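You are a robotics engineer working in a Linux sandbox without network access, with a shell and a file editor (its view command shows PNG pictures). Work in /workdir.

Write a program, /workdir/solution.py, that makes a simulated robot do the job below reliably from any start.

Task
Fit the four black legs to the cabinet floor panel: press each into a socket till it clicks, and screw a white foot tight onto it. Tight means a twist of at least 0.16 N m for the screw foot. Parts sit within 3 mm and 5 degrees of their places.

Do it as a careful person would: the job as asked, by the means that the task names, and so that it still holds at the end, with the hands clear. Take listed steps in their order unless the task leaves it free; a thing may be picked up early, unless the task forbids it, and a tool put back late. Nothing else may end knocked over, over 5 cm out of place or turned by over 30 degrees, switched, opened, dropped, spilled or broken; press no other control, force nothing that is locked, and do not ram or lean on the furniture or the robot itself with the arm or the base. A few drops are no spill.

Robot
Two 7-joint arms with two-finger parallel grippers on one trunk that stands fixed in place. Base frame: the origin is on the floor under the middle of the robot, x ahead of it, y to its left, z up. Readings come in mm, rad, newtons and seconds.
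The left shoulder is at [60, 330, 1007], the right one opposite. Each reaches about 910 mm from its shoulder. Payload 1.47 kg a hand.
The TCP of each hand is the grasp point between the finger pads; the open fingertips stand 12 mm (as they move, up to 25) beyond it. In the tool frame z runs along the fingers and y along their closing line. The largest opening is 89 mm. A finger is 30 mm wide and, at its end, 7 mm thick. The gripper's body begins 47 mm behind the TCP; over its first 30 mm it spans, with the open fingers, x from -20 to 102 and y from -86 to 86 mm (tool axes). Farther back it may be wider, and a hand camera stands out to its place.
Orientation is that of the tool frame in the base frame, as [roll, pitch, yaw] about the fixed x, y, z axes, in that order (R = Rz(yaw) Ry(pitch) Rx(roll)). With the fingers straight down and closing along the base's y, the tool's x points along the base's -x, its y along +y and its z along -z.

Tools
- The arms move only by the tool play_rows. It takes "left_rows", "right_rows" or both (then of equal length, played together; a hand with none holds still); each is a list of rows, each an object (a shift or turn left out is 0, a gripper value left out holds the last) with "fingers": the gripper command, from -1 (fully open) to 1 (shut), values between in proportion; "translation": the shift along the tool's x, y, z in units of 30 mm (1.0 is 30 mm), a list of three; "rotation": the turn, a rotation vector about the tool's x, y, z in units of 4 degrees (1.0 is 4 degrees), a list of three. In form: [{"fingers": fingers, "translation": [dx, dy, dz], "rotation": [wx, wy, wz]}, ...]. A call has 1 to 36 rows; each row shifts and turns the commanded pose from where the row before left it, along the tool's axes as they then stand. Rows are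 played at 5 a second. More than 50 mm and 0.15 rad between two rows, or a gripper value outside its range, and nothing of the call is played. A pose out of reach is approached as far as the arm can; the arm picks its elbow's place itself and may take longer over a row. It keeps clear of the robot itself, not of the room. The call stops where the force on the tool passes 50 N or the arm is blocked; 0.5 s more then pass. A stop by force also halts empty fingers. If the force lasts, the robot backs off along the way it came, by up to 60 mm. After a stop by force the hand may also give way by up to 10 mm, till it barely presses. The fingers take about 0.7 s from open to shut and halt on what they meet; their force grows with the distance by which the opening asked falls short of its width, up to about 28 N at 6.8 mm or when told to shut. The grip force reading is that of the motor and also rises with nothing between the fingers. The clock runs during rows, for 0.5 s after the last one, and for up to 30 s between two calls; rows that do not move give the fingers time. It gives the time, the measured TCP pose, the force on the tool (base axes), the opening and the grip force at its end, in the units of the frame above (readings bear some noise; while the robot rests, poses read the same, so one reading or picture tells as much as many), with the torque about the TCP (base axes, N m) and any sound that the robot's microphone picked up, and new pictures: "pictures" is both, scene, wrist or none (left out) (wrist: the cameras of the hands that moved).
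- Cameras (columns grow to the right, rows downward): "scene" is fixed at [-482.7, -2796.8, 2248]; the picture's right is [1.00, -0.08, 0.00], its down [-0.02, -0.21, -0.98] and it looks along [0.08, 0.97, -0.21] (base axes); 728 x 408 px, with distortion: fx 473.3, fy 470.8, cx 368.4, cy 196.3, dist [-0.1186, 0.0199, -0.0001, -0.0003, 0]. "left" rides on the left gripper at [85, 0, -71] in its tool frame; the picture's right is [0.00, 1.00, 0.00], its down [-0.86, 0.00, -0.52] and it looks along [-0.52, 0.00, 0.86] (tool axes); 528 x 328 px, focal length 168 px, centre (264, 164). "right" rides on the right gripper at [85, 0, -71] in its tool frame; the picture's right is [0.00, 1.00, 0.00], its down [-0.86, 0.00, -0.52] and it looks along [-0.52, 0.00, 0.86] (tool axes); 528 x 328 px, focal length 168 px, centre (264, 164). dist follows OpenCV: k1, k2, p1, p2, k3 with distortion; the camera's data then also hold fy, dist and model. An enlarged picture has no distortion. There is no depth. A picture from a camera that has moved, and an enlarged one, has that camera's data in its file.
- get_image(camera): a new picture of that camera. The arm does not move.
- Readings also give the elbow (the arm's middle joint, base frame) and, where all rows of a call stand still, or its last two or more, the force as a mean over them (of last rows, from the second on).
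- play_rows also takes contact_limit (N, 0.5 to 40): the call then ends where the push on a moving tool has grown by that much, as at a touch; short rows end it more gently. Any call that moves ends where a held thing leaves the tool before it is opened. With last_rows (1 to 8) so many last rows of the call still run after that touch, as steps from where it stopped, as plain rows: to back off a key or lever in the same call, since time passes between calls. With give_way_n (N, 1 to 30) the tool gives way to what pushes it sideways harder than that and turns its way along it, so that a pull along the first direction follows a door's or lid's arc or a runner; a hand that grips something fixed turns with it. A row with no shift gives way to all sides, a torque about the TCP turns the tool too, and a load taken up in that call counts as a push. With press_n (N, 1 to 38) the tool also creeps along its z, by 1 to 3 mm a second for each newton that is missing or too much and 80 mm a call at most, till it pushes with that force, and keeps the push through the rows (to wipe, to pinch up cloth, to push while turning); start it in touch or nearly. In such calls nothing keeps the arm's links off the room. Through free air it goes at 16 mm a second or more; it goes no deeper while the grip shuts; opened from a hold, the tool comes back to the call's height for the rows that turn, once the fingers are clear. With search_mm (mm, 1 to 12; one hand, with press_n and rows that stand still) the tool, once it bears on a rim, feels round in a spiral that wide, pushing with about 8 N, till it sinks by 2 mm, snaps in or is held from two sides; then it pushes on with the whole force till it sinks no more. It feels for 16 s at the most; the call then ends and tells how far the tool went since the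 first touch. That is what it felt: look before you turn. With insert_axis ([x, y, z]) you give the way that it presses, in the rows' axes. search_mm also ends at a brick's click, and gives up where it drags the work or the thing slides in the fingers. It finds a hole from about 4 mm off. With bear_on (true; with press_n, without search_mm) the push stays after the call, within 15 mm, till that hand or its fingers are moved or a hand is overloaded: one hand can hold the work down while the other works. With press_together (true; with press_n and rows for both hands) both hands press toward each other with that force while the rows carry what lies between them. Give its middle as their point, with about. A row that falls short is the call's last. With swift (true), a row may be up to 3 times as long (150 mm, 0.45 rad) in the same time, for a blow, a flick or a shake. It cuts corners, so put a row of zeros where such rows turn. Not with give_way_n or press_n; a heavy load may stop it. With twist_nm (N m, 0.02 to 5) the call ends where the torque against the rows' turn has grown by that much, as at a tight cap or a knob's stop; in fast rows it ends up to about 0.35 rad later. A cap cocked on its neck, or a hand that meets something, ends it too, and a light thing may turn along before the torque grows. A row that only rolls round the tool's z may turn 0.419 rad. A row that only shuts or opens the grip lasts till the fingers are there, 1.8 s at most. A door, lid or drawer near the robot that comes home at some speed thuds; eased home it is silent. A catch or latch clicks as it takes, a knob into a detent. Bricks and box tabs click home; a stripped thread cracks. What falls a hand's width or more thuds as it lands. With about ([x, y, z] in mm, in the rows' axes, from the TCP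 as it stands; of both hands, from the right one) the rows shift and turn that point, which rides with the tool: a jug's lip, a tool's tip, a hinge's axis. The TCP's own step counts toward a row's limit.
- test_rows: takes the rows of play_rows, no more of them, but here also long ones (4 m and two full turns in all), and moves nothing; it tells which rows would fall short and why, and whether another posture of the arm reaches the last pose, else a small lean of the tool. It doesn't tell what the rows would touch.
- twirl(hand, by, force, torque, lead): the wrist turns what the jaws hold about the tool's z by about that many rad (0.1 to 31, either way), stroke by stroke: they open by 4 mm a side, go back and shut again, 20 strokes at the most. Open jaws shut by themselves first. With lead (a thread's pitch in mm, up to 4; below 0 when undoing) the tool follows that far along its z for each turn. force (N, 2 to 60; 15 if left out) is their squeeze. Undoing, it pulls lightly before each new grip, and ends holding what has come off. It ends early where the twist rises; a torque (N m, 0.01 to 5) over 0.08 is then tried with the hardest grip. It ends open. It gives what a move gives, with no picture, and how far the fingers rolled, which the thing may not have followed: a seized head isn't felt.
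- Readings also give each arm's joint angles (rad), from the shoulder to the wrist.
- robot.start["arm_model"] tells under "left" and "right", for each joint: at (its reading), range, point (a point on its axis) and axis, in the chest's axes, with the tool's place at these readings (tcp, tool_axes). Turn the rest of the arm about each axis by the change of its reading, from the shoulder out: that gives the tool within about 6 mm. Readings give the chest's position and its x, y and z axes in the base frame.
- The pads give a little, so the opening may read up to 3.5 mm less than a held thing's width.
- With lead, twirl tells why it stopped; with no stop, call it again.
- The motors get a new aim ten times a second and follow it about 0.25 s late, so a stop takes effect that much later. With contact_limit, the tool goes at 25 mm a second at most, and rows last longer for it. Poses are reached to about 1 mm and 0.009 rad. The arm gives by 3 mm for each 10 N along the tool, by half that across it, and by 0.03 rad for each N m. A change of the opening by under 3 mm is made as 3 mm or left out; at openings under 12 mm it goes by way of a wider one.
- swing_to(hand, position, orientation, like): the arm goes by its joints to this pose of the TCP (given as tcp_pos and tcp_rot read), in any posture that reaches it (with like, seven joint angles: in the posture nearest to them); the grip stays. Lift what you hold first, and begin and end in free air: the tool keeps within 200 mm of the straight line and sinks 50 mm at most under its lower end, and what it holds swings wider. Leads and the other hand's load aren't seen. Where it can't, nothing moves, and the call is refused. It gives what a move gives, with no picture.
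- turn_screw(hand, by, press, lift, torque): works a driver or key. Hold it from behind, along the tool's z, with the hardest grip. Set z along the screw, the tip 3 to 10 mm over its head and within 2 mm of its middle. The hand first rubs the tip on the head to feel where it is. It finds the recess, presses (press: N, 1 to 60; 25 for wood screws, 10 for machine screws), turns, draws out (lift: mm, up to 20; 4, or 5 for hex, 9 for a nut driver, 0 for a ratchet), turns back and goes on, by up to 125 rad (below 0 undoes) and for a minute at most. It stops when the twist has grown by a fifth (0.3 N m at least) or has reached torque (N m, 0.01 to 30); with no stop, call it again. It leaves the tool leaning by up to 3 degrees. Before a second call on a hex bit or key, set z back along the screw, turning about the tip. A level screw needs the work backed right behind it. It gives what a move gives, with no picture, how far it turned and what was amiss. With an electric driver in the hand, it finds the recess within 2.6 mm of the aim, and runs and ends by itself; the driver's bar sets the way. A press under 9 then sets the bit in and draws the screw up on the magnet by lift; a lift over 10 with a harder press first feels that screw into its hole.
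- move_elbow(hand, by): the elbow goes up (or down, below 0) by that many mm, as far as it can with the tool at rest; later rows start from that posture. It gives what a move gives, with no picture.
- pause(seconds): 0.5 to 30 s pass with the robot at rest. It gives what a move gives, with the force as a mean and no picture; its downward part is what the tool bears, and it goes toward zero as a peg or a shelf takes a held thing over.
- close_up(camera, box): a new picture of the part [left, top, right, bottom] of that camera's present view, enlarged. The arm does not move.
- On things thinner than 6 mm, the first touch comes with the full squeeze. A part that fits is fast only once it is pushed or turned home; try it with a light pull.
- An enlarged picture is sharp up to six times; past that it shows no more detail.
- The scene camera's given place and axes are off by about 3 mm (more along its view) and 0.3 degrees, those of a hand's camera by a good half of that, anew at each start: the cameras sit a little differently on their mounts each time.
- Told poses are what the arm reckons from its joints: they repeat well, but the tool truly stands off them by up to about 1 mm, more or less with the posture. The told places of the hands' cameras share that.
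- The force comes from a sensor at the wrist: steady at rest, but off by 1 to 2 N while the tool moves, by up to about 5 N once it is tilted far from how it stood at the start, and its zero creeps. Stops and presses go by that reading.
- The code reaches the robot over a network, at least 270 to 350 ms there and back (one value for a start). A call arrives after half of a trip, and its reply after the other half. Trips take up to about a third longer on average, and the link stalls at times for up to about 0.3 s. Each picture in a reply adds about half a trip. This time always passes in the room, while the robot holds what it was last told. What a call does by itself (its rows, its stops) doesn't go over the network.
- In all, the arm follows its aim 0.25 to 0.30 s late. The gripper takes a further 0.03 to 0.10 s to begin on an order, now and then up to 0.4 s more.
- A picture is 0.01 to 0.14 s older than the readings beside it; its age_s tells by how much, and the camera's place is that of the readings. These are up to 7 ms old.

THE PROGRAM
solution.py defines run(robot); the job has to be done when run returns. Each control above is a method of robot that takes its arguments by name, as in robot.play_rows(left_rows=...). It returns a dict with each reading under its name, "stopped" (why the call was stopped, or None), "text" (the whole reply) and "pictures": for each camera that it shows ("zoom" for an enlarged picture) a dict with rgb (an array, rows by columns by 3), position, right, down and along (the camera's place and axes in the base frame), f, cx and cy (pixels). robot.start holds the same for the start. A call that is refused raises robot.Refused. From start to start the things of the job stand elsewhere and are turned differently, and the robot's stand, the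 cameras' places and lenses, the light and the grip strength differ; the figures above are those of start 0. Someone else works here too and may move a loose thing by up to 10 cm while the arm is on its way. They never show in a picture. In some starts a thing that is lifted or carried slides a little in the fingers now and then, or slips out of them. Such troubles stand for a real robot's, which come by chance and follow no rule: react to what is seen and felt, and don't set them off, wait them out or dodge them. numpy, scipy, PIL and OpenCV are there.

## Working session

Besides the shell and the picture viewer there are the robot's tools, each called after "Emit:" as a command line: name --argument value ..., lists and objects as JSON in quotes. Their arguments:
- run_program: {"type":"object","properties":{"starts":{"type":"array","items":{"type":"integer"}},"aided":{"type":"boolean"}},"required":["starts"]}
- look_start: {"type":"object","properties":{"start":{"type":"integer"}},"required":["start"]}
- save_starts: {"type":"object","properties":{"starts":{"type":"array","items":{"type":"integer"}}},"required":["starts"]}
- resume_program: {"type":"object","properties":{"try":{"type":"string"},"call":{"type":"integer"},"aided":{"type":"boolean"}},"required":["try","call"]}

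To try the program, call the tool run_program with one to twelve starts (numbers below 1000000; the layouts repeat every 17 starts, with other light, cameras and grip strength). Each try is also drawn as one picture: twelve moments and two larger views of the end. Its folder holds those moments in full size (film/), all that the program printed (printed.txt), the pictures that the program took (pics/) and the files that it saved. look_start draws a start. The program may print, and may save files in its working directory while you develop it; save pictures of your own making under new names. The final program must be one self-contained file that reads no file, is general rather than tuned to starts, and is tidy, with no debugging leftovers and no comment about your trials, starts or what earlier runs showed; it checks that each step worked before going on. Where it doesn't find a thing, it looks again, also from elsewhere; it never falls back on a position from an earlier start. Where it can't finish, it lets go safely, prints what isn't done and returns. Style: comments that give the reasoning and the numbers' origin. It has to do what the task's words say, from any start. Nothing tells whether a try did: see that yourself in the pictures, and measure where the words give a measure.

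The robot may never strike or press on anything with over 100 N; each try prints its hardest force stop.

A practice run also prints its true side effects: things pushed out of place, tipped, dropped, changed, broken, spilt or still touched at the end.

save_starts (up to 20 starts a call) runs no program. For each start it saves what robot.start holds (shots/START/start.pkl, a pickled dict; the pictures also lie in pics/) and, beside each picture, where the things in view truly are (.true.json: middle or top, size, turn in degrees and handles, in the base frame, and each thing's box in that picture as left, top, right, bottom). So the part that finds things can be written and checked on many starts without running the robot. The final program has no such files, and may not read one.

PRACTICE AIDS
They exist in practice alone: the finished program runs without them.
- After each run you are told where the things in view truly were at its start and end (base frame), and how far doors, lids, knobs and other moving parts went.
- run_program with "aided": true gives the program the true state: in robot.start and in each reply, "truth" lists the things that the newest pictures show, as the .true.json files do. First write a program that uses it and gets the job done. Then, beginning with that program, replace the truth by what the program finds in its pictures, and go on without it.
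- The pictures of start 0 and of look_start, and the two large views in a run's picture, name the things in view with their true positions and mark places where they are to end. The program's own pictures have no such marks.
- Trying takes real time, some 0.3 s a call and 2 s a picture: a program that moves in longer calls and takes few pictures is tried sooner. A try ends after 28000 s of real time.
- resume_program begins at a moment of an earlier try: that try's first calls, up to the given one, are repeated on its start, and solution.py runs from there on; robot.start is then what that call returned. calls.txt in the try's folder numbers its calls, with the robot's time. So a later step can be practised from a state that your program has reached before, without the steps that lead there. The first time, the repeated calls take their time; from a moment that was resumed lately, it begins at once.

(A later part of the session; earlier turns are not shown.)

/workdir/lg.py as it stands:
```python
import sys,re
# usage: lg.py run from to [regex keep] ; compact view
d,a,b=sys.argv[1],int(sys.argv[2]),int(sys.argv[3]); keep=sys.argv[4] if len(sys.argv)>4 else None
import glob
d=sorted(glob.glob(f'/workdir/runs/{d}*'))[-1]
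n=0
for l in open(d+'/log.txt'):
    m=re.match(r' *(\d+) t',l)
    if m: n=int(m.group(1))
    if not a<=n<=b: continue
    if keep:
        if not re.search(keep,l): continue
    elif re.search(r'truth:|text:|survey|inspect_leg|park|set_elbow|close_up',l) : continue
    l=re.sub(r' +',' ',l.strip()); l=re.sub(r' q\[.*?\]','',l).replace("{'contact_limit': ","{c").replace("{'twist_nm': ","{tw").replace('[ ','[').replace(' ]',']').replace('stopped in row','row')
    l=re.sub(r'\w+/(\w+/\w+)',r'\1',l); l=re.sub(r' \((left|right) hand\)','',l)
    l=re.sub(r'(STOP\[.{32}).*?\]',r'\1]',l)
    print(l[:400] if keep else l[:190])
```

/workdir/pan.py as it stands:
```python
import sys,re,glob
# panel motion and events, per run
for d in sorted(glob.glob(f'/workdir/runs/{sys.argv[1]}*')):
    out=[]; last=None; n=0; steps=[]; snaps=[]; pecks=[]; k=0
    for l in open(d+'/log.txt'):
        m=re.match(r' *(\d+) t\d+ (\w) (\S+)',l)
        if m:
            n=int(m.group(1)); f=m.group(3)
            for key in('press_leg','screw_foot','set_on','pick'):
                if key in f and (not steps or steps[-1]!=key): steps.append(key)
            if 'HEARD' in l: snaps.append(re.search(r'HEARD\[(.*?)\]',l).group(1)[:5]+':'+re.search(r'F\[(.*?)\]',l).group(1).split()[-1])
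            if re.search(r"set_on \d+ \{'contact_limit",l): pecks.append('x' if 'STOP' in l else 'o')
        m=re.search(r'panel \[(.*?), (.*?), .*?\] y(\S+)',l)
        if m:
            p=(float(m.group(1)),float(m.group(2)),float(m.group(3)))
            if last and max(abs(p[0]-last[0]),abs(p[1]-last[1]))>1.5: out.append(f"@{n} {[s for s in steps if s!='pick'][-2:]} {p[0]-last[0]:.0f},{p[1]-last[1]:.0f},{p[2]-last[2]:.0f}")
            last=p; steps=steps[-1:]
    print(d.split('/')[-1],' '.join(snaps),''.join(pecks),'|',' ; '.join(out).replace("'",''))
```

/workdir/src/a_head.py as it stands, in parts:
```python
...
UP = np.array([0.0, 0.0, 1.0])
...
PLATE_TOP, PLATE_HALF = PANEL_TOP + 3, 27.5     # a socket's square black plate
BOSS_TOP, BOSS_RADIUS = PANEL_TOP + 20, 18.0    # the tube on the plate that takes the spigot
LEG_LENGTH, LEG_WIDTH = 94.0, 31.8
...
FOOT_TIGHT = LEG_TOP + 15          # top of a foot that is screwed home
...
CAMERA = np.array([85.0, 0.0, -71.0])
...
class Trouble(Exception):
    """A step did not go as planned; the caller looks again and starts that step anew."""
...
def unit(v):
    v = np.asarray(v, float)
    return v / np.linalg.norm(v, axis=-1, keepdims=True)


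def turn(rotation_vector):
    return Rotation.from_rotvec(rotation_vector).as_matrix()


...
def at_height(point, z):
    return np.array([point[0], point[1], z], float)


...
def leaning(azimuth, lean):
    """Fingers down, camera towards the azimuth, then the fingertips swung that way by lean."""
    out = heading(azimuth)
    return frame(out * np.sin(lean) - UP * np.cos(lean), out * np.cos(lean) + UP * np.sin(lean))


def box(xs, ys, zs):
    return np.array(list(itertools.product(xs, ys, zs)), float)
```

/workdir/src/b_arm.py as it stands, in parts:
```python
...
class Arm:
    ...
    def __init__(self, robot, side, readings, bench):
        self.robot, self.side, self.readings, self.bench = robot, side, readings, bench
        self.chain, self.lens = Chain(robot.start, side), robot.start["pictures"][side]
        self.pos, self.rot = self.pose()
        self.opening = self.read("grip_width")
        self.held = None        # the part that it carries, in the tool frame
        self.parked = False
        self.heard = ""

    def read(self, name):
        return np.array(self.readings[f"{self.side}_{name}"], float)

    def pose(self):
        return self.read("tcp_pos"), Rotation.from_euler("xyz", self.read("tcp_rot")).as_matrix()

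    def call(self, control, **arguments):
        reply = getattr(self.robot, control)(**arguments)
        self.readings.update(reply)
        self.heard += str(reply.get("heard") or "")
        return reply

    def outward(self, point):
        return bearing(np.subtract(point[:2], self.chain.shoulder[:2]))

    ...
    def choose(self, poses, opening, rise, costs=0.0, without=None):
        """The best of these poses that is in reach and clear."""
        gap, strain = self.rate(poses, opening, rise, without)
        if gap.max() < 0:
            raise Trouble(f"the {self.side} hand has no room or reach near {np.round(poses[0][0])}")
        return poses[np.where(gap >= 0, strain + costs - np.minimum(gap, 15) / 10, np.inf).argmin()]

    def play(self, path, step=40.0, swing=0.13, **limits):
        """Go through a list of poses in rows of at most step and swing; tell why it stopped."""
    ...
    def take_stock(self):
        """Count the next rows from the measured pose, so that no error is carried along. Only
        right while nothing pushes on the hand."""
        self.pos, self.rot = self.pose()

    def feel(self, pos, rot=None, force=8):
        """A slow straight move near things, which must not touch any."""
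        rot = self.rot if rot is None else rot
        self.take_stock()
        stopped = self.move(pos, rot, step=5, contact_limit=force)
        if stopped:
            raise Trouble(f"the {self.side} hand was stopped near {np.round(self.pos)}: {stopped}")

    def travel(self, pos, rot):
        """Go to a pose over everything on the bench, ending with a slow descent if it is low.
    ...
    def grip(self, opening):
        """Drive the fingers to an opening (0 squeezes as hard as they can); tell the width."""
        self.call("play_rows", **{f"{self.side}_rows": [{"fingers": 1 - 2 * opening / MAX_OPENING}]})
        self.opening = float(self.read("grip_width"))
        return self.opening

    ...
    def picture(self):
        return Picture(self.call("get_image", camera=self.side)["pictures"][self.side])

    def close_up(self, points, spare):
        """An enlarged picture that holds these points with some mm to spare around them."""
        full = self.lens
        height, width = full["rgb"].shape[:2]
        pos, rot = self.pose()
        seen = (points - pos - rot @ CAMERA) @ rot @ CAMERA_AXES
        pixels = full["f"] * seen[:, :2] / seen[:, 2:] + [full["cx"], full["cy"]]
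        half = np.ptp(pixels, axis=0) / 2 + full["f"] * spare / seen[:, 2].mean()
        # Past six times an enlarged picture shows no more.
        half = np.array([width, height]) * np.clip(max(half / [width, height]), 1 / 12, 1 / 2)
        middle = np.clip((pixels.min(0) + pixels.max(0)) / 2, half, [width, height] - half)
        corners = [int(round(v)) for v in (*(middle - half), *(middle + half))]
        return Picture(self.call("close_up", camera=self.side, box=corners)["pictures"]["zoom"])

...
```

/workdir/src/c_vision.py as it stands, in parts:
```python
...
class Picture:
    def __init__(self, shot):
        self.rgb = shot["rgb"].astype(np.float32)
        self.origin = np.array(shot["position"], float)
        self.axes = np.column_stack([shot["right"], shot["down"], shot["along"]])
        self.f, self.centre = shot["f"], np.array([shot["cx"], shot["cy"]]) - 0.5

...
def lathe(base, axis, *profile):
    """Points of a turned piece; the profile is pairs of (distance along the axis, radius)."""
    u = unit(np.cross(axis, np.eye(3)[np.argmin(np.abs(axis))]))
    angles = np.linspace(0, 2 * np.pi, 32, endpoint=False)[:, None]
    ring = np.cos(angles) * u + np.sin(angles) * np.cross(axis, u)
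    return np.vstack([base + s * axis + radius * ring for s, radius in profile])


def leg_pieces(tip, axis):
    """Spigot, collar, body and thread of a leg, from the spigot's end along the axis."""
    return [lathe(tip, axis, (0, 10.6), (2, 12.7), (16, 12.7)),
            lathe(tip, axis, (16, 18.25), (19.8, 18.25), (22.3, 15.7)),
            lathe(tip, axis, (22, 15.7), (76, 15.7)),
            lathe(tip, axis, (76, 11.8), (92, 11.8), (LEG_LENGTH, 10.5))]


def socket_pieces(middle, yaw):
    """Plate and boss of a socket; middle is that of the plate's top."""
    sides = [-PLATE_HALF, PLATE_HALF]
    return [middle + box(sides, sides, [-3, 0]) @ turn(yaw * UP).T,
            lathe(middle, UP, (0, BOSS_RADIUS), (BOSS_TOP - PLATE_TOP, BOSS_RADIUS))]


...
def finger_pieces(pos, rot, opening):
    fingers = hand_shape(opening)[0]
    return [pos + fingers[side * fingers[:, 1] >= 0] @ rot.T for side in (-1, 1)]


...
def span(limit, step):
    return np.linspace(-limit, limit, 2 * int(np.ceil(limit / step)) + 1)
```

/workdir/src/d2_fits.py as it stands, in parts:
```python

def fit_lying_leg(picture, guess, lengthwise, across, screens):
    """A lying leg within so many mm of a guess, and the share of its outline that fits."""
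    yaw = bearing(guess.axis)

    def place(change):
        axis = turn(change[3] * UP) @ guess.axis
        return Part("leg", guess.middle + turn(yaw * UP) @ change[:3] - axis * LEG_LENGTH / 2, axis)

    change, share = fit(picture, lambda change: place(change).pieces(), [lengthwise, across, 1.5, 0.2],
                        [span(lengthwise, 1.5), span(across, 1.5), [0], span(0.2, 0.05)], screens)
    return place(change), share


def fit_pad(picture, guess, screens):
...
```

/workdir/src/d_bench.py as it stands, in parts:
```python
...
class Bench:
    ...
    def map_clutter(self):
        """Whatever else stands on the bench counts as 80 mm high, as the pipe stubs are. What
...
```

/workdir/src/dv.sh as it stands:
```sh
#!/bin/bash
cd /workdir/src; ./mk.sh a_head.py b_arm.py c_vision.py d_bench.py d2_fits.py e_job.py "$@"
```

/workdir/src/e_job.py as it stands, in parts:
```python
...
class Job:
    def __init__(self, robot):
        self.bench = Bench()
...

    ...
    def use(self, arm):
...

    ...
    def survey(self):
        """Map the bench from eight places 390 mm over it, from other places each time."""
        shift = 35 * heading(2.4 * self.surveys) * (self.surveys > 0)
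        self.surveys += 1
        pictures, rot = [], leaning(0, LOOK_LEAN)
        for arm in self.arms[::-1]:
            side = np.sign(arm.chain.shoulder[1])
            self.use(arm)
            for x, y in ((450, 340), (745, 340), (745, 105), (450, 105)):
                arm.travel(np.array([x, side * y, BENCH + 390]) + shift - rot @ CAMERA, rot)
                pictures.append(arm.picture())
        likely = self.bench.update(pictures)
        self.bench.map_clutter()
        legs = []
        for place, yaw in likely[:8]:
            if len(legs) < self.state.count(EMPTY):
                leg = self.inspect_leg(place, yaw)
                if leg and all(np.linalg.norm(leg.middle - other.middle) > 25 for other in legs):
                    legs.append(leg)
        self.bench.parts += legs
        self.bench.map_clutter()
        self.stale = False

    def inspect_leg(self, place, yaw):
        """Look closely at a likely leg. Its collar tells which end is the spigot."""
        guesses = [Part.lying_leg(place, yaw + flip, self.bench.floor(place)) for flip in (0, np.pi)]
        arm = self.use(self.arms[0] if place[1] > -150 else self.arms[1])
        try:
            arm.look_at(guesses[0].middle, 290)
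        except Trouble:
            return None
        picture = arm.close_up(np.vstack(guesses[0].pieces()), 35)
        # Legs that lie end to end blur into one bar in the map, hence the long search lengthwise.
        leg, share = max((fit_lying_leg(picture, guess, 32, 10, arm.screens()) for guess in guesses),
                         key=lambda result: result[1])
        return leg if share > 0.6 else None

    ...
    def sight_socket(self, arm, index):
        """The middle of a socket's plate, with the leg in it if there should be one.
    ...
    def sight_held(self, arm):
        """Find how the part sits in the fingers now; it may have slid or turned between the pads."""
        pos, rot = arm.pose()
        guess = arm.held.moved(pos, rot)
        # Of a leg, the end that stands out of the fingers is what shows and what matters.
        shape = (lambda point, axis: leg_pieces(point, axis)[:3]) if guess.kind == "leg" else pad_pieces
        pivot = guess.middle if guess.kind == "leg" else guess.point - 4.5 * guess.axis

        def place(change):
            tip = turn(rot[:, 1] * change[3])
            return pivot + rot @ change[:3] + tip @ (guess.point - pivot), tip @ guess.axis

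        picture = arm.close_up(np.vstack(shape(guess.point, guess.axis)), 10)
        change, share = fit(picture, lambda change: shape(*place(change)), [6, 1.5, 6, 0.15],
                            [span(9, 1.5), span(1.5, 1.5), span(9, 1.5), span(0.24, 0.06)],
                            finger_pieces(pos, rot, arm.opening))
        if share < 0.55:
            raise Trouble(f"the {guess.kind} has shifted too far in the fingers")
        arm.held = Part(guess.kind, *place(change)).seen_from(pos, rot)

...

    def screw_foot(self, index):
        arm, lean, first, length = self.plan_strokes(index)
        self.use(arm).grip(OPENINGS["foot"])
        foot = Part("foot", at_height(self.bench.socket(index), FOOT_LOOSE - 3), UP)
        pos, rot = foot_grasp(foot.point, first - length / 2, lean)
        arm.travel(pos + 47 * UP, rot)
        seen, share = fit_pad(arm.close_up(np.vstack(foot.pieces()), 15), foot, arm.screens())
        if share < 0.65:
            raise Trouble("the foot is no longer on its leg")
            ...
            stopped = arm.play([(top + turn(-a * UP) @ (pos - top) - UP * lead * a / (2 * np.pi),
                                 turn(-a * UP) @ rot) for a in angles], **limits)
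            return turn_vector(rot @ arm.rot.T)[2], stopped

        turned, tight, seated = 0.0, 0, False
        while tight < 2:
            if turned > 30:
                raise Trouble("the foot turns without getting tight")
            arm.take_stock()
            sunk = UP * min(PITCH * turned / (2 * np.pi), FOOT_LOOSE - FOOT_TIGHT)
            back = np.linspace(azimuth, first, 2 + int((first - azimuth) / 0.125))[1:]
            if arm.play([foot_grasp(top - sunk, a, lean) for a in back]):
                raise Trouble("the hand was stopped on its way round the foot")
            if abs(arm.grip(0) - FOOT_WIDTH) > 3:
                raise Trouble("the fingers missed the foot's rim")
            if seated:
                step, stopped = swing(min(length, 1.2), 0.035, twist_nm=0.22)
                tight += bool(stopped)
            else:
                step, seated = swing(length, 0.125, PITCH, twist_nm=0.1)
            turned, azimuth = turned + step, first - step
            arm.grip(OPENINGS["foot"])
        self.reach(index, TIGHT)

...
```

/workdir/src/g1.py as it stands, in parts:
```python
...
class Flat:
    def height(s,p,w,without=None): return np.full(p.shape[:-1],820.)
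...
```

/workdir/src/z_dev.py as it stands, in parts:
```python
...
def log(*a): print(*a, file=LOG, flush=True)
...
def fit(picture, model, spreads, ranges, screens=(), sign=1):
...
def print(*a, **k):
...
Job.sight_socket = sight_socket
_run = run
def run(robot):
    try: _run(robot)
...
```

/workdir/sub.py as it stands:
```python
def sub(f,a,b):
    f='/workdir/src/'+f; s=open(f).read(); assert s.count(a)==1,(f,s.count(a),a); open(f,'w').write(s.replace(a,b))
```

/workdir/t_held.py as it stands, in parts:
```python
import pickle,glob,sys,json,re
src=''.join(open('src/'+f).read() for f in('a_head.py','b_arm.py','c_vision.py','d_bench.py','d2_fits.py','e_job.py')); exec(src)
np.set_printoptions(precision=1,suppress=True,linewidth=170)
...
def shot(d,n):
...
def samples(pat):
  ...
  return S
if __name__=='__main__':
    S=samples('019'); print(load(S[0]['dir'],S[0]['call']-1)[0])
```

```bash
cd /workdir; cat > t_held2.py <<'E'
exec(open('t_held.py').read().split("if __name__")[0])
S=[c for c in samples('019') if c['tilt']<=2]
for c in S: c['P']=shot(c['dir'],c['call']-1)
def trial(spreads,ranges,npieces=3,show=False):
    R=[]
    for c in S:
        pos,rot=c['pose']; mid=c['held']['point']+47*c['held']['axis']
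        # nominal: upright, as planned
        mid=at_height(mid,mid[2])+np.array([1.5,-1.5,1.]); side=np.cross(UP,rot[:,1])
        def place(d):
            ax=turn(rot[:,1]*d[3]+side*d[4])@UP; return mid+rot@d[:3]-47*ax,ax
        d,q=fit(c['P'],lambda d:leg_pieces(*place(d))[:npieces],spreads,ranges,finger_pieces(pos,rot,c['opening']))
        tip,ax=place(d); M=np.array([side,rot[:,1],UP])
        R.append(np.r_[M@(tip-(c['mid']-47*UP))-M@(c['plate']-c['sock']),np.degrees(d[3:5]),100*q])
        if show: print(c['dir'][-7:],c['call'],c['tilt'],R[-1])
    R=np.array(R); print(spreads,npieces,'mean',R.mean(0),'sd',R.std(0),'max',np.abs(R).max(0)[:5],R[:,5].min())
if __name__=='__main__':
  rg=[span(9,1.5),span(4.5,1.5),span(9,1.5),span(.24,.06),[0]]
  trial([6,4,6,.15,1e-4],rg)
  trial([6,4,6,.15,.02],rg,show=True)
  trial([6,4,6,.03,.02],rg)
  trial([6,4,6,.01,.02],rg)
  trial([6,4,6,.001,.02],rg)
E
python3 t_held2.py
```

```text
[6, 4, 6, 0.15, 0.0001] 3 mean [ 1.3  0.2  0.3  1.4  0.  89.6] sd [1.  0.4 0.5 1.7 0.  3.8] max [4.6 0.9 1.5 9.1 0. ] 80.28169014084507
_start0 40 1 [ 0.5  0.7 -0.2  1.4 -0.5 95. ]
_start0 70 0 [ 1.   0.1  0.1  1.  -0.3 88. ]
_start0 116 0 [ 1.4  0.2  1.5  1.1  0.3 90.9]
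_start0 160 0 [ 1.2  0.1  0.7  2.1  0.1 95.6]
_start2 40 0 [ 1.1  0.3  0.3  1.4 -0.  88.9]
_start2 81 0 [ 1.3  0.9  0.2  1.4 -0.2 85.6]
_start2 128 1 [ 0.8  0.1  0.6  0.9  0.1 90.8]
_start2 170 0 [-0.   0.1 -0.3  0.7 -0.2 85.3]
_start3 43 1 [ 1.7  0.9  0.   0.   0.  91.7]
_start3 93 0 [ 0.8 -0.5 -0.5  1.2  0.2 88. ]
_start3 142 1 [ 1.5 -0.3  0.7  1.1  0.4 94.2]
_start3 192 0 [ 1.6  0.3  0.9  1.   0.2 93.4]
_start4 43 0 [ 1.  -0.1 -0.4  1.2 -0.  91.8]
_start4 93 0 [ 1.  -0.7 -0.   1.5  0.3 90.1]
_start4 139 1 [ 1.1  0.2 -0.7  0.8 -0.2 81.7]
_start4 185 0 [ 1.3  0.2  0.4  0.8  0.1 92.9]
_start5 41 0 [ 0.6  0.2  0.3  1.1  0.1 89.4]
_start5 77 0 [ 1.8 -0.3  0.4  0.7 -0.5 91. ]
_start5 114 0 [ 0.9  0.4 -0.2  0.9 -0.4 88.7]
_start5 158 0 [-0.4  1.   0.6  1.  -0.3 93.2]
_start6 41 0 [ 0.8  0.2  0.5  1.1 -0.  93.7]
_start6 70 0 [ 2.3 -0.5 -0.1  0.3  0.6 76.3]
_start6 122 2 [ 2.1 -1.2  0.6  2.1  1.4 90.2]
_start6 202 0 [ 2.   0.1  0.7  1.5 -0.  92.2]
_start6 240 1 [ 1.5  0.8  1.   0.4 -0.2 89.9]
[6, 4, 6, 0.15, 0.02] 3 mean [ 1.2  0.1  0.3  1.1  0.  89.9] sd [0.6 0.5 0.5 0.5 0.4 4.2] max [2.3 1.2 1.5 2.1 1.4] 76.2589928057554
[6, 4, 6, 0.03, 0.02] 3 mean [ 1.1  0.1  0.3  0.9  0.  89.7] sd [0.6 0.5 0.5 0.3 0.4 4.1] max [2.3 1.1 1.5 1.4 1.4] 76.2589928057554
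[6, 4, 6, 0.01, 0.02] 3 mean [ 0.9  0.1  0.3  0.4  0.  89.2] sd [0.6 0.5 0.5 0.2 0.4 3.8] max [2.2 1.2 1.6 0.6 1.5] 76.81159420289855
[6, 4, 6, 0.001, 0.02] 3 mean [ 0.8  0.1  0.3  0.   0.1 88.9] sd [0.6 0.5 0.5 0.  0.4 3.8] max [2.1 1.2 1.6 0.  1.6] 76.2589928057554
```

```bash
cd /workdir; cat > t_held3.py <<'E'
exec(open('t_held2.py').read().split("if __name__")[0])
np.set_printoptions(precision=2)
D=[]
for c in S:
    pos,rot=c['pose']; tip=c['mid']-47*UP+(c['plate']-c['sock']); side=np.cross(UP,rot[:,1])
    view=unit(tip+20*UP-c['P'].origin); up=np.cross(view,rot[:,1])
    def m(d):
        ax=turn(side*d[2])@UP; t=tip+rot[:,1]*d[0]+up*d[1]
        return [lathe(t,ax,(0,10.6+d[3]+d[6]),(2,12.7+d[3]),(17,12.7+d[3])),lathe(t,ax,(16+d[7],18.25+d[4]),(19.8+d[8],18.25+d[4]),(22.3+d[8],15.7+d[5])),lathe(t,ax,(21,15.7+d[5]),(76,15.7+d[5]))]
    d,q=fit(c['P'],m,[2,2,.02]+[1]*6,[span(2,.5),span(2,.5)]+[[0]]*7,finger_pieces(pos,rot,c['opening'])); D.append(np.r_[d[3:],q])
print('spigot r, collar r, body r, chamfer, collar s0, s1',np.median(D,0),np.std(D,0))
D=[]
for c in S:
    P=shot(c['dir'],c['call']); pos,rot=c['pose']
    def m(d):
        mid=c['plate']+d[:3]; h=27.5
        return [mid+box([-h,h],[-h,h],[-3+d[4],0])@turn((c['yaw']+d[3])*UP).T,lathe(mid,UP,(0,18+d[5]),(17+d[6],18+d[5]))]
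    d,q=fit(P,m,[3,3,3,.05,1,1,1],[[0]]*7); D.append(np.r_[d,q])
print('xyz yaw thick bossr bossh',np.median(D,0),np.std(D,0))
E
python3 t_held3.py
```

```text
Traceback (most recent call last):
  File "/workdir/t_held3.py", line 1, in <module>
    exec(open('t_held2.py').read().split("if __name__")[0])
    ~~~~^^^^^^^^^^^^^^^^^^^^^^^^^^^^^^^^^^^^^^^^^^^^^^^^^^^
  File "<string>", line 1
    exec(open('t_held.py').read().split("
                                        ^
SyntaxError: unterminated string literal (detected at line 1)
```

```bash
cd /workdir; sed -i "1s/.*/exec(open('t_held2.py').read().rsplit('if __name__',1)[0])/" t_held3.py; python3 t_held3.py
```

```text
spigot r, collar r, body r, chamfer, collar s0, s1 [ 0.01 -0.04 -0.02  1.11 -0.51 -0.41  0.91] [0.27 0.1  0.13 0.55 0.3  0.24 0.05]
xyz yaw thick bossr bossh [ 0.    0.64  0.21 -0.    0.7  -0.24  0.15  0.99] [0.27 0.69 0.15 0.   0.39 0.34 0.43 0.06]
```

```bash
cd /workdir; python3 - <<'E'
from sub import sub
sub('c_vision.py','''(0, 10.6), (2, 12.7), (16, 12.7)),
            lathe(tip, axis, (16, 18.25), (19.8, 18.25), (22.3, 15.7)),
            lathe(tip, axis, (22, 15.7), (76, 15.7)),''','''(0, 11.7), (1, 12.7), (16, 12.7)),
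            lathe(tip, axis, (15.5, 18.2), (19.4, 18.2), (21.9, 15.7)),
            lathe(tip, axis, (21, 15.7), (76, 15.7)),''')
sub('c_vision.py','[-3, 0]','[-2.4, 0]')
sub('a_head.py','PANEL_TOP + 20, 18.0','PANEL_TOP + 20, 17.8')
E
cat > t_held4.py <<'E'
exec(open('t_held2.py').read().rsplit('if __name__',1)[0])
np.set_printoptions(precision=2)
E=[]
for c in S:
    P=shot(c['dir'],c['call']); pos,rot=c['pose']; g=c['plate']+[3,-2,1]
    d,q=fit(P,lambda d:socket_pieces(g+d[:3],c['yaw']+d[3]),[10,10,4,.1],[span(12,1.5),span(12,1.5),span(3,1.5),span(.12,.06)],finger_pieces(pos,rot,c['opening'])+leg_pieces(c['held']['point'],c['held']['axis']))
    M=np.array([np.cross(UP,rot[:,1]),rot[:,1],UP]); E.append(np.r_[M@(g+d[:3]-c['plate']),q]); c['plate']=g+d[:3]
print(np.mean(E,0),np.std(E,0),np.min(E,0))
rg=[span(9,1.5),span(4.5,1.5),span(9,1.5),span(.24,.06),[0]]
trial([6,4,6,.15,.02],rg);trial([6,4,6,.05,.02],rg)
E
python3 t_held4.py
```

```text
[ 0.67 -0.01  0.27  0.99] [0.48 0.1  0.27 0.02] [-0.56 -0.13 -0.1   0.92]
[6, 4, 6, 0.15, 0.02] 3 mean [-0.55  0.16  0.23  0.29 -0.01 90.77] sd [0.7  0.47 0.43 0.76 0.38 3.28] max [2.28 1.01 1.13 3.39 1.36] 77.85714285714286
[6, 4, 6, 0.05, 0.02] 3 mean [-0.62  0.15  0.24  0.14  0.02 90.92] sd [0.47 0.48 0.42 0.39 0.4  2.97] max [1.33 1.01 1.13 0.86 1.38] 81.56028368794325
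```

```bash
cd /workdir; python3 - <<'E'
from sub import sub
sub('c_vision.py','[-2.4, 0]','[-3, 0]')
sub('a_head.py','PANEL_TOP + 20, 17.8','PANEL_TOP + 20, 18.0')
sub('e_job.py','''            tip = turn(rot[:, 1] * change[3])
''','''            tip = turn(rot[:, 1] * change[3] + np.cross(guess.axis, rot[:, 1]) * change[4])
''')
sub('e_job.py','''[6, 1.5, 6, 0.15],
                            [span(9, 1.5), span(1.5, 1.5), span(9, 1.5), span(0.24, 0.06)],''','''[6, 4, 6, 0.05, 0.02],
                            [span(9, 1.5), span(4.5, 1.5), span(9, 1.5), span(0.24, 0.06), [0]],''')
E
python3 lg.py 019_start4 336 393 'screw_foot' | grep -v close_up | cut -c1-140 | sed 's/screw_foot//'
```

```text
342 t803 r /grip 1 p[588. -197.4 883.9] lean0 az10 F[0.4 -0.1 -0.7] Tz-0.01 w61.2
343 t804 r /travel 4 p[589.3 -196.5 928.2] lean1 az14 F[0.7 0.2 -1.1] Tz-0.01 w61.2
fit#39 /fit_pad change[-0.46, -0.67, 7.36] share 1.00 mid[588.8 -197. 885.4]
345 t808 r /feel 8 {c8} p[588.8 -196.3 889.4] lean0 az14 F[0.6 0.3 -0.6] Tz0.00 w61.2
346 t810 r  10 p[588.4 -196.6 888.7] lean0 az84 F[0.5 0. -0.9] Tz-0.01 w61.2
347 t812 r /grip 1 p[587.5 -196.7 889.1] lean0 az84 F[-2.3 1. -0.2] Tz-0.03 w47.6
348 t819 r  20 {tw0.1} p[588. -198. 888.] lean0 az-56 F[-2.9 -1.5 2.8] Tz0.04 w47.6
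349 t820 r /grip 1 p[587.8 -198.1 888.] lean0 az-56 F[0.6 0.2 -1.] Tz-0.01 w60.9
350 t826 r  21 p[589.8 -196.4 886.6] lean0 az85 F[0.6 0.7 -1.] Tz-0.01 w60.9
351 t828 r /grip 1 p[588.9 -196.2 886.9] lean0 az85 F[-2.7 -0.3 0.] Tz0.00 w46.7
352 t834 r  20 {tw0.1} p[589.1 -198.8 885.7] lean0 az-56 F[-0.9 -2.9 1.8] Tz0.03 w46.7
353 t836 r /grip 1 p[589. -198.8 885.6] lean0 az-56 F[0.3 0.2 -0.9] Tz0.00 w60.9
354 t841 r  20 p[589. -193.7 885.3] lean0 az85 F[0.5 0.7 -0.9] Tz-0.01 w60.9
355 t842 r /grip 1 p[588.9 -194.1 885.3] lean0 az85 F[0.4 0.3 -0.8] Tz-0.01 w47.6
356 t850 r  20 {tw0.1} p[588.8 -196.2 883.8] lean0 az-56 F[-2.5 -4. 2.1] Tz0.04 w47.6
357 t852 r /grip 1 p[588.6 -196.2 883.8] lean0 az-56 F[0.6 0.4 -0.8] Tz-0.01 w61.2
358 t857 r  20 p[590.1 -194.9 884.1] lean0 az84 F[0.5 0.3 -0.9] Tz0.00 w61.2
359 t859 r /grip 1 p[588.3 -194.8 884.2] lean0 az84 F[-2.2 -0.2 0.] Tz-0.01 w47.6
360 t865 r  20 {tw0.1} p[588.9 -193.9 882.6] lean0 az-55 F[-0.5 1.7 0.9] Tz0.00 w47.6
361 t867 r /grip 1 p[589.1 -195.6 882.1] lean0 az-56 F[0.6 0.1 -0.7] Tz-0.01 w61.2
362 t872 r  20 p[589.6 -196.8 883.6] lean0 az84 F[0.5 0.5 -1.1] Tz-0.02 w61.2
363 t873 r /grip 1 p[589.4 -196.8 883.7] lean0 az84 F[0.3 0.4 -1.1] Tz-0.01 w47.6
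364 t881 r  20 {tw0.1} p[588.7 -193.4 882.5] lean0 az-55 F[-0.6 3.5 0.6] Tz0.02 w47.6
365 t882 r /grip 1 p[588.8 -193.3 882.5] lean0 az-55 F[0.6 -0.1 -0.9] Tz-0.01 w61.2
366 t887 r  20 p[589.3 -200.1 880.9] lean1 az84 F[0.5 0. -0.8] Tz0.00 w61.2
367 t889 r /grip 1 p[589.4 -200. 881.1] lean1 az84 F[0.6 0. -0.9] Tz0.00 w47.3
368 t896 r  20 {tw0.1} p[589.7 -198.7 879.8] lean0 az-56 F[2.7 3.9 -0.2] Tz0.03 w47.3
369 t897 r /grip 1 p[589.8 -198.7 879.8] lean0 az-56 F[0.6 0.1 -1.] Tz-0.01 w60.9
370 t902 r  20 p[588.1 -198.2 879.8] lean1 az85 F[0.4 0.1 -0.9] Tz-0.01 w60.9
371 t904 r /grip 1 p[589.3 -199. 882.5] lean1 az84 F[3.2 -0.6 1.2] Tz0.01 w47.6
372 t911 r  20 {tw0.1} p[588.6 -202.9 881.] lean0 az-56 F[-1.7 -6. 5.5] Tz0.05 w47.3
373 t913 r /grip 1 p[588.5 -203. 880.9] lean0 az-56 F[0.5 0.4 -0.6] Tz-0.01 w60.9
374 t918 r  20 p[588.4 -191.9 877.1] lean1 az85 F[0.7 0.2 -0.7] Tz-0.01 w60.9
375 t920 r /grip 1 p[588.2 -192. 877.3] lean1 az84 F[0.6 0.2 -0.7] Tz0.00 w46.7
376 t928 r  20 {tw0.1} p[586.7 -194.2 876.1] lean0 az-44 F[2.3 0. -1.] Tz-0.07 w46.7 STOP[row 19: the torque grew by the a]
377 t930 r /grip 1 p[586.7 -195.2 875.8] lean0 az-44 F[0.5 -0.1 -0.9] Tz-0.01 w60.3
378 t934 r  18 p[588.3 -196.9 878.9] lean0 az85 F[-0.1 0.5 -0.4] Tz-0.01 w60.9
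379 t936 r /grip 1 p[587.3 -196.9 879.3] lean0 az85 F[-3.7 -0.5 0.6] Tz0.00 w46.7
380 t944 r  35 {tw0.22} p[588.3 -195.7 878.9] lean0 az16 F[0.1 3.2 -1.] Tz0.04 w46.7
381 t945 r /grip 1 p[588.6 -196.7 878.6] lean0 az16 F[0.6 0.4 -0.8] Tz-0.01 w60.9
382 t948 r  10 p[588.8 -196.6 878.7] lean0 az84 F[0.5 0. -0.7] Tz0.00 w60.9
383 t950 r /grip 1 p[590.3 -197.1 880.1] lean0 az84 F[4.1 0.5 -0.1] Tz-0.03 w47.3
384 t959 r  35 {tw0.22} p[587.8 -195.7 879.6] lean0 az29 F[1. 1. -0.1] Tz-0.09 w47.3 STOP[row 30: the torque grew by the a]
385 t960 r /grip 1 p[587.8 -195.7 879.6] lean0 az29 F[0.6 0. -0.8] Tz0.00 w60.9
386 t963 r  8 p[589. -197.4 878.5] lean0 az84 F[0.7 0.2 -0.6] Tz-0.01 w60.9
387 t964 r /grip 1 p[589.6 -197.4 879.3] lean0 az84 F[1. -0.1 1.9] Tz-0.01 w48.1
388 t966 r  35 {tw0.22} p[589.5 -197.4 879.3] lean0 az81 F[1.2 0.2 -0.3] Tz-0.09 w48.1 STOP[row 3: the torque grew by the am]
389 t967 r /grip 1 p[589.5 -197.4 879.2] lean0 az81 F[0.6 0.1 -0.9] Tz-0.01 w61.2
```

```bash
cd /workdir; python3 - <<'E'
from sub import sub
sub('c_vision.py','''    def __init__(self, shot):
        self.rgb = shot["rgb"].astype(np.float32)
        self.origin = np.array(shot["position"], float)
''','''    def __init__(self, shot, error=0.0):
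        self.rgb = shot["rgb"].astype(np.float32)
        self.origin = np.array(shot["position"], float) - error
''')
sub('b_arm.py','''        self.heard = ""

''','''        self.heard = ""
        self.camera_error = np.zeros(3)     # the camera's told place less its true one, tool axes

''')
sub('b_arm.py','''        return Picture(self.call("get_image", camera=self.side)["pictures"][self.side])''','''        shot = self.call("get_image", camera=self.side)["pictures"][self.side]
        return Picture(shot, self.rot @ self.camera_error)''')
sub('b_arm.py','''        return Picture(self.call("close_up", camera=self.side, box=corners)["pictures"]["zoom"])''','''        shot = self.call("close_up", camera=self.side, box=corners)["pictures"]["zoom"]
        return Picture(shot, rot @ self.camera_error)''')
sub('e_job.py','''        self.bench.map_clutter()
        legs = []
''','''        self.bench.map_clutter()
        for arm in self.arms[::-1]:
            if not arm.camera_error.any():
                self.calibrate(arm)
        legs = []
''')
sub('e_job.py','''    def inspect_leg(self''','''    def calibrate(self, arm):
        """A hand camera sits up to 5 mm off its told place. That error turns with the hand, so it
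        follows from two looks at a socket from different sides, and from the socket's height."""
        index = min(range(4), key=lambda i: np.linalg.norm(self.bench.socket(i) - arm.chain.shoulder))
        socket, slopes, places = self.bench.socket(index), [], []
        for side in (-1, 1):
            poses = [(socket + 80 * UP, leaning(arm.outward(socket) + side * a, 0)) for a in (0.9, 1.1, 1.3)]
            self.use(arm).travel(*arm.choose(poses, arm.opening, 0))
            places.append(self.sight_socket(arm, index) - PLATE_TOP * UP)
            slopes.append(np.hstack([arm.pose()[1], np.eye(3)[:, :2]]))
        error = np.linalg.lstsq(np.vstack(slopes), np.concatenate(places), rcond=None)[0][:3]
        if np.linalg.norm(error) > 9:
            raise Trouble("the panel moved between two looks at it")
        arm.camera_error = error

    def inspect_leg(self''')
sub('e_job.py','''            arm.take_stock()
            sunk =''','''            sunk =''')
sub('e_job.py','''                raise Trouble("the hand was stopped on its way round the foot")
''','''                raise Trouble("the hand was stopped on its way round the foot")
            # Off the leg's axis by more than the arm gives, the hand would drag the panel round.
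            if np.linalg.norm(arm.pose()[0] - arm.pos) > 1:
                arm.feel(arm.pos)
''')
sub('z_dev.py','''_run = run
''','''_cal = Job.calibrate
def calibrate(self, arm):
    _cal(self, arm); log("      CAMERA", arm.side, arm.camera_error)
Job.calibrate = calibrate
_run = run
''')
E
cat > src/z_audit.py <<'E'
_sf = Job.screw_foot
def screw_foot(self, index):
    _sf(self, index)
    arm = [a for a in self.arms if not a.parked][0]; top = at_height(self.bench.socket(index), FOOT_TIGHT)
    def rel():
        T = arm.call("get_image", camera=arm.side)["truth"]
        y = [min((t for t in T if t["name"] == n), key=lambda t: np.linalg.norm(np.array(t["centre"][:2]) - top[:2]))["yaw"] for n in ("screw foot", "cabinet leg")]
        return y[0] - y[1], y[1]
    a = rel(); arm.grip(0)
    for k in range(3):
        pos, rot = arm.pos, arm.rot
        arm.play([(top + turn(-x * UP) @ (pos - top), turn(-x * UP) @ rot) for x in np.linspace(0, .3, 8)[1:]], twist_nm=.45)
    arm.grip(61); b = rel(); log("AUDIT", index, "further", (a[0] - b[0] + 180) % 360 - 180, "leg turned", (a[1] - b[1] + 180) % 360 - 180)
Job.screw_foot = screw_foot
E
src/dv.sh z_dev.py z_audit.py
```

```text
(no output)
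```

Emit:
run_program --starts '[4,7,8,9]' --aided true

```text
start 4: the program ran to its end; ended at 1259 s after 515 calls; force stops 0; side effects: none; picture: runs/020_start4/film.png
truly, at the start (base frame, mm): cabinet leg middle [431.0, 221.0, 757.0], turned -158.0 degrees; cabinet leg middle [602.0, 197.0, 757.0], turned -16.0 degrees; cabinet leg middle [617.0, 128.0, 757.0], turned -4.0 degrees; cabinet leg middle [722.0, 171.0, 757.0], turned -88.0 degrees; screw foot middle [719.0, -289.0, 756.0], turned 13.0 degrees; screw foot middle [521.0, -319.0, 756.0], turned 68.0 degrees; screw foot middle [564.0, -409.0, 756.0], turned 144.0 degrees; screw foot middle [737.0, -377.0, 756.0], turned -62.0 degrees; blue pipe stub middle [580.0, 295.0, 780.0], turned -90.0 degrees; cabinet floor panel middle [645.0, -85.0, 759.0], turned -90.0 degrees; red pipe stub middle [630.0, 295.0, 780.0], turned -90.0 degrees; blue pipe stub middle [580.0, 345.0, 780.0], turned -90.0 degrees
truly, at the end (base frame, mm): cabinet leg middle [707.0, -196.0, 809.0], turned -151.0 degrees; cabinet leg middle [583.0, -193.0, 809.0], turned 140.0 degrees; cabinet leg middle [711.0, 24.0, 809.0], turned 22.0 degrees; cabinet leg middle [587.0, 27.0, 809.0], turned -146.0 degrees; screw foot middle [587.0, 27.0, 855.0], turned 44.0 degrees; screw foot middle [583.0, -193.0, 855.0], turned 5.0 degrees; screw foot middle [707.0, -196.0, 855.0], turned 103.0 degrees; screw foot middle [711.0, 24.0, 855.0], turned -77.0 degrees; blue pipe stub middle [580.0, 395.0, 780.0], turned -90.0 degrees; blue pipe stub middle [580.0, 345.0, 780.0], turned -90.0 degrees; red pipe stub middle [630.0, 395.0, 780.0], turned -90.0 degrees; blue pipe stub middle [580.0, 295.0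, 780.0], turned -90.0 degrees; red pipe stub middle [630.0, 345.0, 780.0], turned -90.0 degrees; pipe block middle [605.0, 345.0, 752.0], turned -90.0 degrees; red pipe stub middle [630.0, 295.0, 780.0], turned -90.0 degrees
states [4, 4, 4, 4]
calls 515 cpu 15

start 7: the program ran to its end; ended at 550 s after 261 calls; force stops 0; side effects: none; picture: runs/020_start7/film.png
truly, at the start (base frame, mm): cabinet leg middle [461.0, 147.0, 757.0], turned -43.0 degrees; cabinet leg middle [554.0, 139.0, 757.0], turned -147.0 degrees; cabinet leg middle [645.0, 220.0, 757.0], turned 70.0 degrees; cabinet leg middle [673.0, 142.0, 757.0], turned -148.0 degrees; screw foot middle [792.0, -308.0, 756.0], turned -131.0 degrees; screw foot middle [473.0, -199.0, 756.0], turned 119.0 degrees; screw foot middle [600.0, -290.0, 756.0], turned -47.0 degrees; screw foot middle [504.0, -326.0, 756.0], turned -16.0 degrees; blue pipe stub middle [580.0, 295.0, 780.0], turned -90.0 degrees; cabinet floor panel middle [645.0, -85.0, 759.0], turned -90.0 degrees; red pipe stub middle [630.0, 295.0, 780.0], turned -90.0 degrees; blue pipe stub middle [580.0, 345.0, 780.0], turned -90.0 degrees; red pipe stub middle [630.0, 345.0, 780.0], turned -90.0 degrees; pipe block middle [605.0, 345.0, 752.0], turned -90.0 degrees; blue pipe stub middle [580.0, 395.0, 780.0], turned -90.0 degrees; pressure gauge middle [700.0, 305.0, 757.0], turned -90.0 degrees
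truly, at the end (base frame, mm): cabinet leg middle [671.0, -139.0, 775.0], turned -50.0 degrees; cabinet leg middle [554.0, 139.0, 757.0], turned -147.0 degrees; cabinet leg middle [645.0, 220.0, 757.0], turned 70.0 degrees; cabinet leg middle [707.0, -195.0, 810.0], turned 105.0 degrees; screw foot middle [792.0, -308.0, 756.0], turned -131.0 degrees; screw foot middle [473.0, -199.0, 756.0], turned 119.0 degrees; screw foot middle [600.0, -290.0, 756.0], turned -47.0 degrees; screw foot middle [504.0, -326.0, 756.0], turned -16.0 degrees; blue pipe stub middle [580.0, 395.0, 780.0], turned -90.0 degrees; blue pipe stub middle [580.0, 345.0, 780.0], turned -90.0 degrees; red pipe stub middle [630.0, 395.0, 780.0], turned -90.0 degrees; blue pipe stub middle [580.0, 295.0, 780.0], turned -90.0 degrees; red pipe stub middle [630.0, 345.0, 780.0], turned -90.0 degrees; pipe block middle [605.0, 345.0, 752.0], turned -90.0 degrees
Socket 1: the right arm was stopped near [ 700. -176.  865.]: stopped in row 36 (right hand): the held thing left the tool; the commanded pose is now the measured one.
Socket 1: the leg did not click.
Socket 1: the leg did not click.
Socket 1: the leg did not click.
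Socket 1: the leg did not click.
states [1, 0, 0, 0]
calls 261 cpu 18

start 8: the program ran to its end; ended at 583 s after 267 calls; force stops 0; side effects: none; picture: runs/020_start8/film.png
truly, at the start (base frame, mm): cabinet leg middle [388.0, 65.0, 757.0], turned -3.0 degrees; cabinet leg middle [767.0, 216.0, 757.0], turned 11.0 degrees; cabinet leg middle [684.0, 165.0, 757.0], turned 76.0 degrees; cabinet leg middle [516.0, 154.0, 757.0], turned -151.0 degrees; screw foot middle [460.0, -185.0, 756.0], turned -67.0 degrees; screw foot middle [593.0, -350.0, 756.0], turned 74.0 degrees; screw foot middle [822.0, -354.0, 756.0], turned -21.0 degrees; screw foot middle [519.0, -362.0, 756.0], turned -177.0 degrees; cabinet floor panel middle [645.0, -85.0, 759.0], turned -90.0 degrees; blue pipe stub middle [580.0, 295.0, 780.0], turned -90.0 degrees; red pipe stub middle [630.0, 295.0, 780.0], turned -90.0 degrees; blue pipe stub middle [580.0, 345.0, 780.0], turned -90.0 degrees
truly, at the end (base frame, mm): cabinet leg middle [417.0, -143.0, 757.0], turned 100.0 degrees; cabinet leg middle [767.0, 216.0, 757.0], turned 11.0 degrees; cabinet leg middle [684.0, 165.0, 757.0], turned 76.0 degrees; cabinet leg middle [707.0, -195.0, 810.0], turned 107.0 degrees; screw foot middle [460.0, -186.0, 756.0], turned -67.0 degrees; screw foot middle [593.0, -350.0, 756.0], turned 74.0 degrees; screw foot middle [822.0, -354.0, 756.0], turned -21.0 degrees; screw foot middle [519.0, -362.0, 756.0], turned -177.0 degrees; blue pipe stub middle [580.0, 395.0, 780.0], turned -90.0 degrees; blue pipe stub middle [580.0, 345.0, 780.0], turned -90.0 degrees; red pipe stub middle [630.0, 395.0, 780.0], turned -90.0 degrees; blue pipe stub middle [580.0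, 295.0, 780.0], turned -90.0 degrees; red pipe stub middle [630.0, 345.0, 780.0], turned -90.0 degrees; pipe block middle [605.0, 345.0, 752.0], turned -90.0 degrees; red pipe stub middle [630.0, 295.0, 780.0], turned -90.0 degrees
Socket 1: the right arm was stopped near [487.  33. 814.]: stopped in row 12 (right hand): the held thing left the tool; the commanded pose is now the measured one.
Socket 1: the leg did not click.
Socket 1: the leg did not click.
Socket 1: the leg did not click.
Socket 1: the leg did not click.
states [1, 0, 0, 0]
calls 267 cpu 18

start 9: the program ran to its end; ended at 1266 s after 518 calls; force stops 0; side effects: none; picture: runs/020_start9/film.png
truly, at the start (base frame, mm): cabinet leg middle [723.0, 267.0, 757.0], turned 31.0 degrees; cabinet leg middle [601.0, 352.0, 757.0], turned 119.0 degrees; cabinet leg middle [387.0, 183.0, 757.0], turned 20.0 degrees; cabinet leg middle [798.0, 413.0, 757.0], turned -71.0 degrees; screw foot middle [617.0, -178.0, 756.0], turned 174.0 degrees; screw foot middle [734.0, -182.0, 756.0], turned 113.0 degrees; screw foot middle [658.0, -250.0, 756.0], turned -78.0 degrees; screw foot middle [428.0, -161.0, 756.0], turned 169.0 degrees; cabinet floor panel middle [645.0, 65.0, 759.0], turned -90.0 degrees; blue pipe stub middle [580.0, 445.0, 780.0], turned -90.0 degrees; red pipe stub middle [630.0, 445.0, 780.0], turned -90.0 degrees
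truly, at the end (base frame, mm): cabinet leg middle [708.0, -47.0, 809.0], turned 139.0 degrees; cabinet leg middle [584.0, -45.0, 809.0], turned 175.0 degrees; cabinet leg middle [711.0, 173.0, 809.0], turned 124.0 degrees; cabinet leg middle [587.0, 175.0, 809.0], turned -149.0 degrees; screw foot middle [587.0, 175.0, 855.0], turned 79.0 degrees; screw foot middle [708.0, -47.0, 855.0], turned 68.0 degrees; screw foot middle [584.0, -45.0, 855.0], turned -116.0 degrees; screw foot middle [711.0, 173.0, 855.0], turned 110.0 degrees; blue pipe stub middle [580.0, 545.0, 780.0], turned -90.0 degrees; blue pipe stub middle [580.0, 495.0, 780.0], turned -90.0 degrees; blue pipe stub middle [580.0, 445.0, 780.0], turned -90.0 degrees; red pipe stub middle [630.0, 545.0, 780.0], turned -90.0 degrees; red pipe stub middle [630.0, 495.0, 780.0], turned -90.0 degrees; red pipe stub middle [630.0, 445.0, 780.0], turned -90.0 degrees; pipe block middle [605.0, 495.0, 752.0], turned -90.0 degrees
states [4, 4, 4, 4]
calls 518 cpu 15
```

```bash
cd /workdir; python3 pan.py 020; python3 cal.py 020; grep -h "CAMERA\|AUDIT" runs/020*/log.txt | tr -s ' ' | tr '\n' ';'; for d in runs/020*; do grep "twist_nm': 0.22" $d/log.txt | sed 's/.*STOP.stopped in row \([0-9]*\).*/\1/; s/.*twist.*/-/' | tr '\n' ' '; echo; done
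```

```text
020_start4 snap:32.1 snap:32.1 snap:30.4 snap:24.1 ooxoooooo | @374 [screw_foot] 2,1,-1
020_start7  o | 
020_start8  xo | 
020_start9 snap:19.1 snap:30.1 snap:15.6 snap:28.7 xoxooooooo | 
socket [-0.4 -0.2 -0.1] [1.7 1.1 0.5] leg [-0.1 -0.3  0.7] [1.9 1.2 0.4] tilt [ 0.1 -0.   0.5] [0.9 0.2 1.2] rel [-0.3  0.  -0.8] [0.6 0.4 0.5]
 CAMERA right [ 1.9 0.5 -3.7]; CAMERA left [ 1.4 -0.7 -3. ];AUDIT 0 further 11.0 leg turned 40.0;AUDIT 1 further 11.0 leg turned 31.0;AUDIT 2 further 11.0 leg turned 41.0;AUDIT 3 further 12.0 leg turned 31.0; CAMERA right [ 0.3 -0.9 -1.8]; CAMERA left [-0. -1.3 1.5]; CAMERA right [ 0.2 0.7 -0.1]; CAMERA left [-1.4 0.9 0.5]; CAMERA right [-2. -0.6 3.8]; CAMERA left [ 1.4 -1.1 -2.2];AUDIT 0 further 10.0 leg turned 37.0;AUDIT 1 further 11.0 leg turned 41.0;AUDIT 2 further 10.0 leg turned 41.0;AUDIT 3 further 11.0 leg turned 41.0;13 6 12 3 23 3 13 3 


14 3 22 3 15 3 16 3 
```

```bash
cd /workdir; n=$(grep -m1 "press_leg" runs/020_start7/log.txt | awk '{print $1}'); python3 lg.py 020_start7 $((n-5)) $((n+32)) | cut -c1-130 | sed 's/press_leg//'; python3 lg.py 020_start7 $n $((n+5)) 'truth' | cut -c1-200;  python3 lg.py 020_start7 $((n+7)) $((n+32)) 'text' | cut -c1-400
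```

```text
fit#24 sight_socket/sight_socket change[-0.33, -0.72, -0.14, -0.0] share 0.85 mid[706.7 -197.2 768.3]
94 t227 l set_on/feel 3 {c8} p[702.9 -185.3 852.3] lean45 az110 F[-0.5 -0.3 -0.3] Tz0.08 w32.1
95 t228 l set_on/feel 1 {c8} p[702.7 -183.9 847.5] lean45 az110 F[-0.6 0.2 -0.1] Tz0.07 w32.1
96 t231 l stand_leg/set_on 10 {c10} p[703. -184. 830.3] lean45 az110 F[-1.9 1. 3.4] Tz0.05 w32.1
97 t233 l release/grip 1 p[703. -184. 830.2] lean45 az110 F[-0.6 0.1 0.3] Tz0.07 w46.4
98 t239 l /travel 25 p[705.2 -196.9 908.7] lean35 az-40 F[-0.7 0.1 0.1] Tz0.05 w46.4
99 t240 l /grip 1 p[705.4 -196.4 908.3] lean35 az-40 F[-0.5 0.2 0.1] Tz0.02 w0.0
fit#25 sight_socket/sight_socket change[0.21, 0.33, 0.0, 0.0] share 0.85 mid[706.9 -196.9 795.8]
101 t243 l /feel 4 {c8} p[706.3 -196.2 891.1] lean35 az-40 F[-0.9 0.3 0.2] Tz0.04 w0.0
102 t245 l  5 {c3} p[706.2 -196.6 886.] lean35 az-40 F[-0.8 0.2 1.] Tz0.05 w0.0 STOP[row 5: the force on the tool cha]
103 t246 l  1 p[706.2 -196.6 886.] lean35 az-40 F[-0.8 0.4 2.7] Tz0.04 w0.0
104 t247 l  1 p[706.7 -197. 885.9] lean35 az-40 F[-1. 0.5 4.9] Tz0.03 w0.0
105 t248 l  1 p[706.4 -196.8 885.9] lean36 az-40 F[-1.1 0.7 6.2] Tz0.03 w0.0
106 t249 l  1 p[707. -197.1 886.] lean36 az-40 F[-1.2 0.7 8.8] Tz0.03 w0.0
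107 t250 l  1 p[707.3 -197.5 886.] lean36 az-40 F[-1.4 1. 10.1] Tz0.03 w0.0
108 t251 l  1 p[707.7 -197.5 885.8] lean36 az-40 F[-1.5 0.6 12.4] Tz0.02 w0.0
109 t252 l  1 p[707.3 -198. 885.6] lean36 az-40 F[-1.7 0.6 14.] Tz0.02 w0.0
110 t254 l  1 p[707.1 -198.4 885.3] lean36 az-40 F[-1.5 0.5 16.3] Tz0.01 w0.0
111 t255 l  1 p[707.4 -198.7 885.2] lean37 az-40 F[-1.2 0.5 17.6] Tz0.01 w0.0
112 t256 l  1 p[708. -199. 885.2] lean37 az-40 F[-1.6 0.7 18.9] Tz0.01 w0.0
113 t257 l  1 p[708.1 -198.8 885.1] lean37 az-40 F[-0.6 0.2 21.2] Tz0.02 w0.0
114 t258 l  1 p[708.3 -198.7 885.1] lean37 az-40 F[-1.7 1.3 23.] Tz0.01 w0.0
115 t259 l  1 p[708.6 -198.6 885.2] lean37 az-40 F[-3.5 2.6 25.7] Tz0.02 w0.0
116 t261 l  1 p[708.2 -198.6 886.] lean38 az-40 F[-0.7 0.2 3.] Tz0.02 w0.0 STOP[row 1: the arm was blocked; the ]
117 t262 l  3 p[709. -198.4 908.4] lean38 az-40 F[-0.5 0.2 -0.1] Tz0.03 w0.0
PRINT Socket 1: the leg did not click.
truth: leg [671.0, -139.0, 775.0] y-50.0 t93; leg [554.0, 139.0, 757.0] y-147.0 t93; leg [645.0, 220.0, 757.0] y70.0 t93; leg [707.0, -195.0, 810.0] y108.0 t0; foot [792.0, -308.0, 756.0] y-131.0 t0; 
text: left joints allow a turn about the tool's z of: [3.316, -3.491] | stops so far: 1 | row 1: the arm was blocked; the commanded pose is now the measured one
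```

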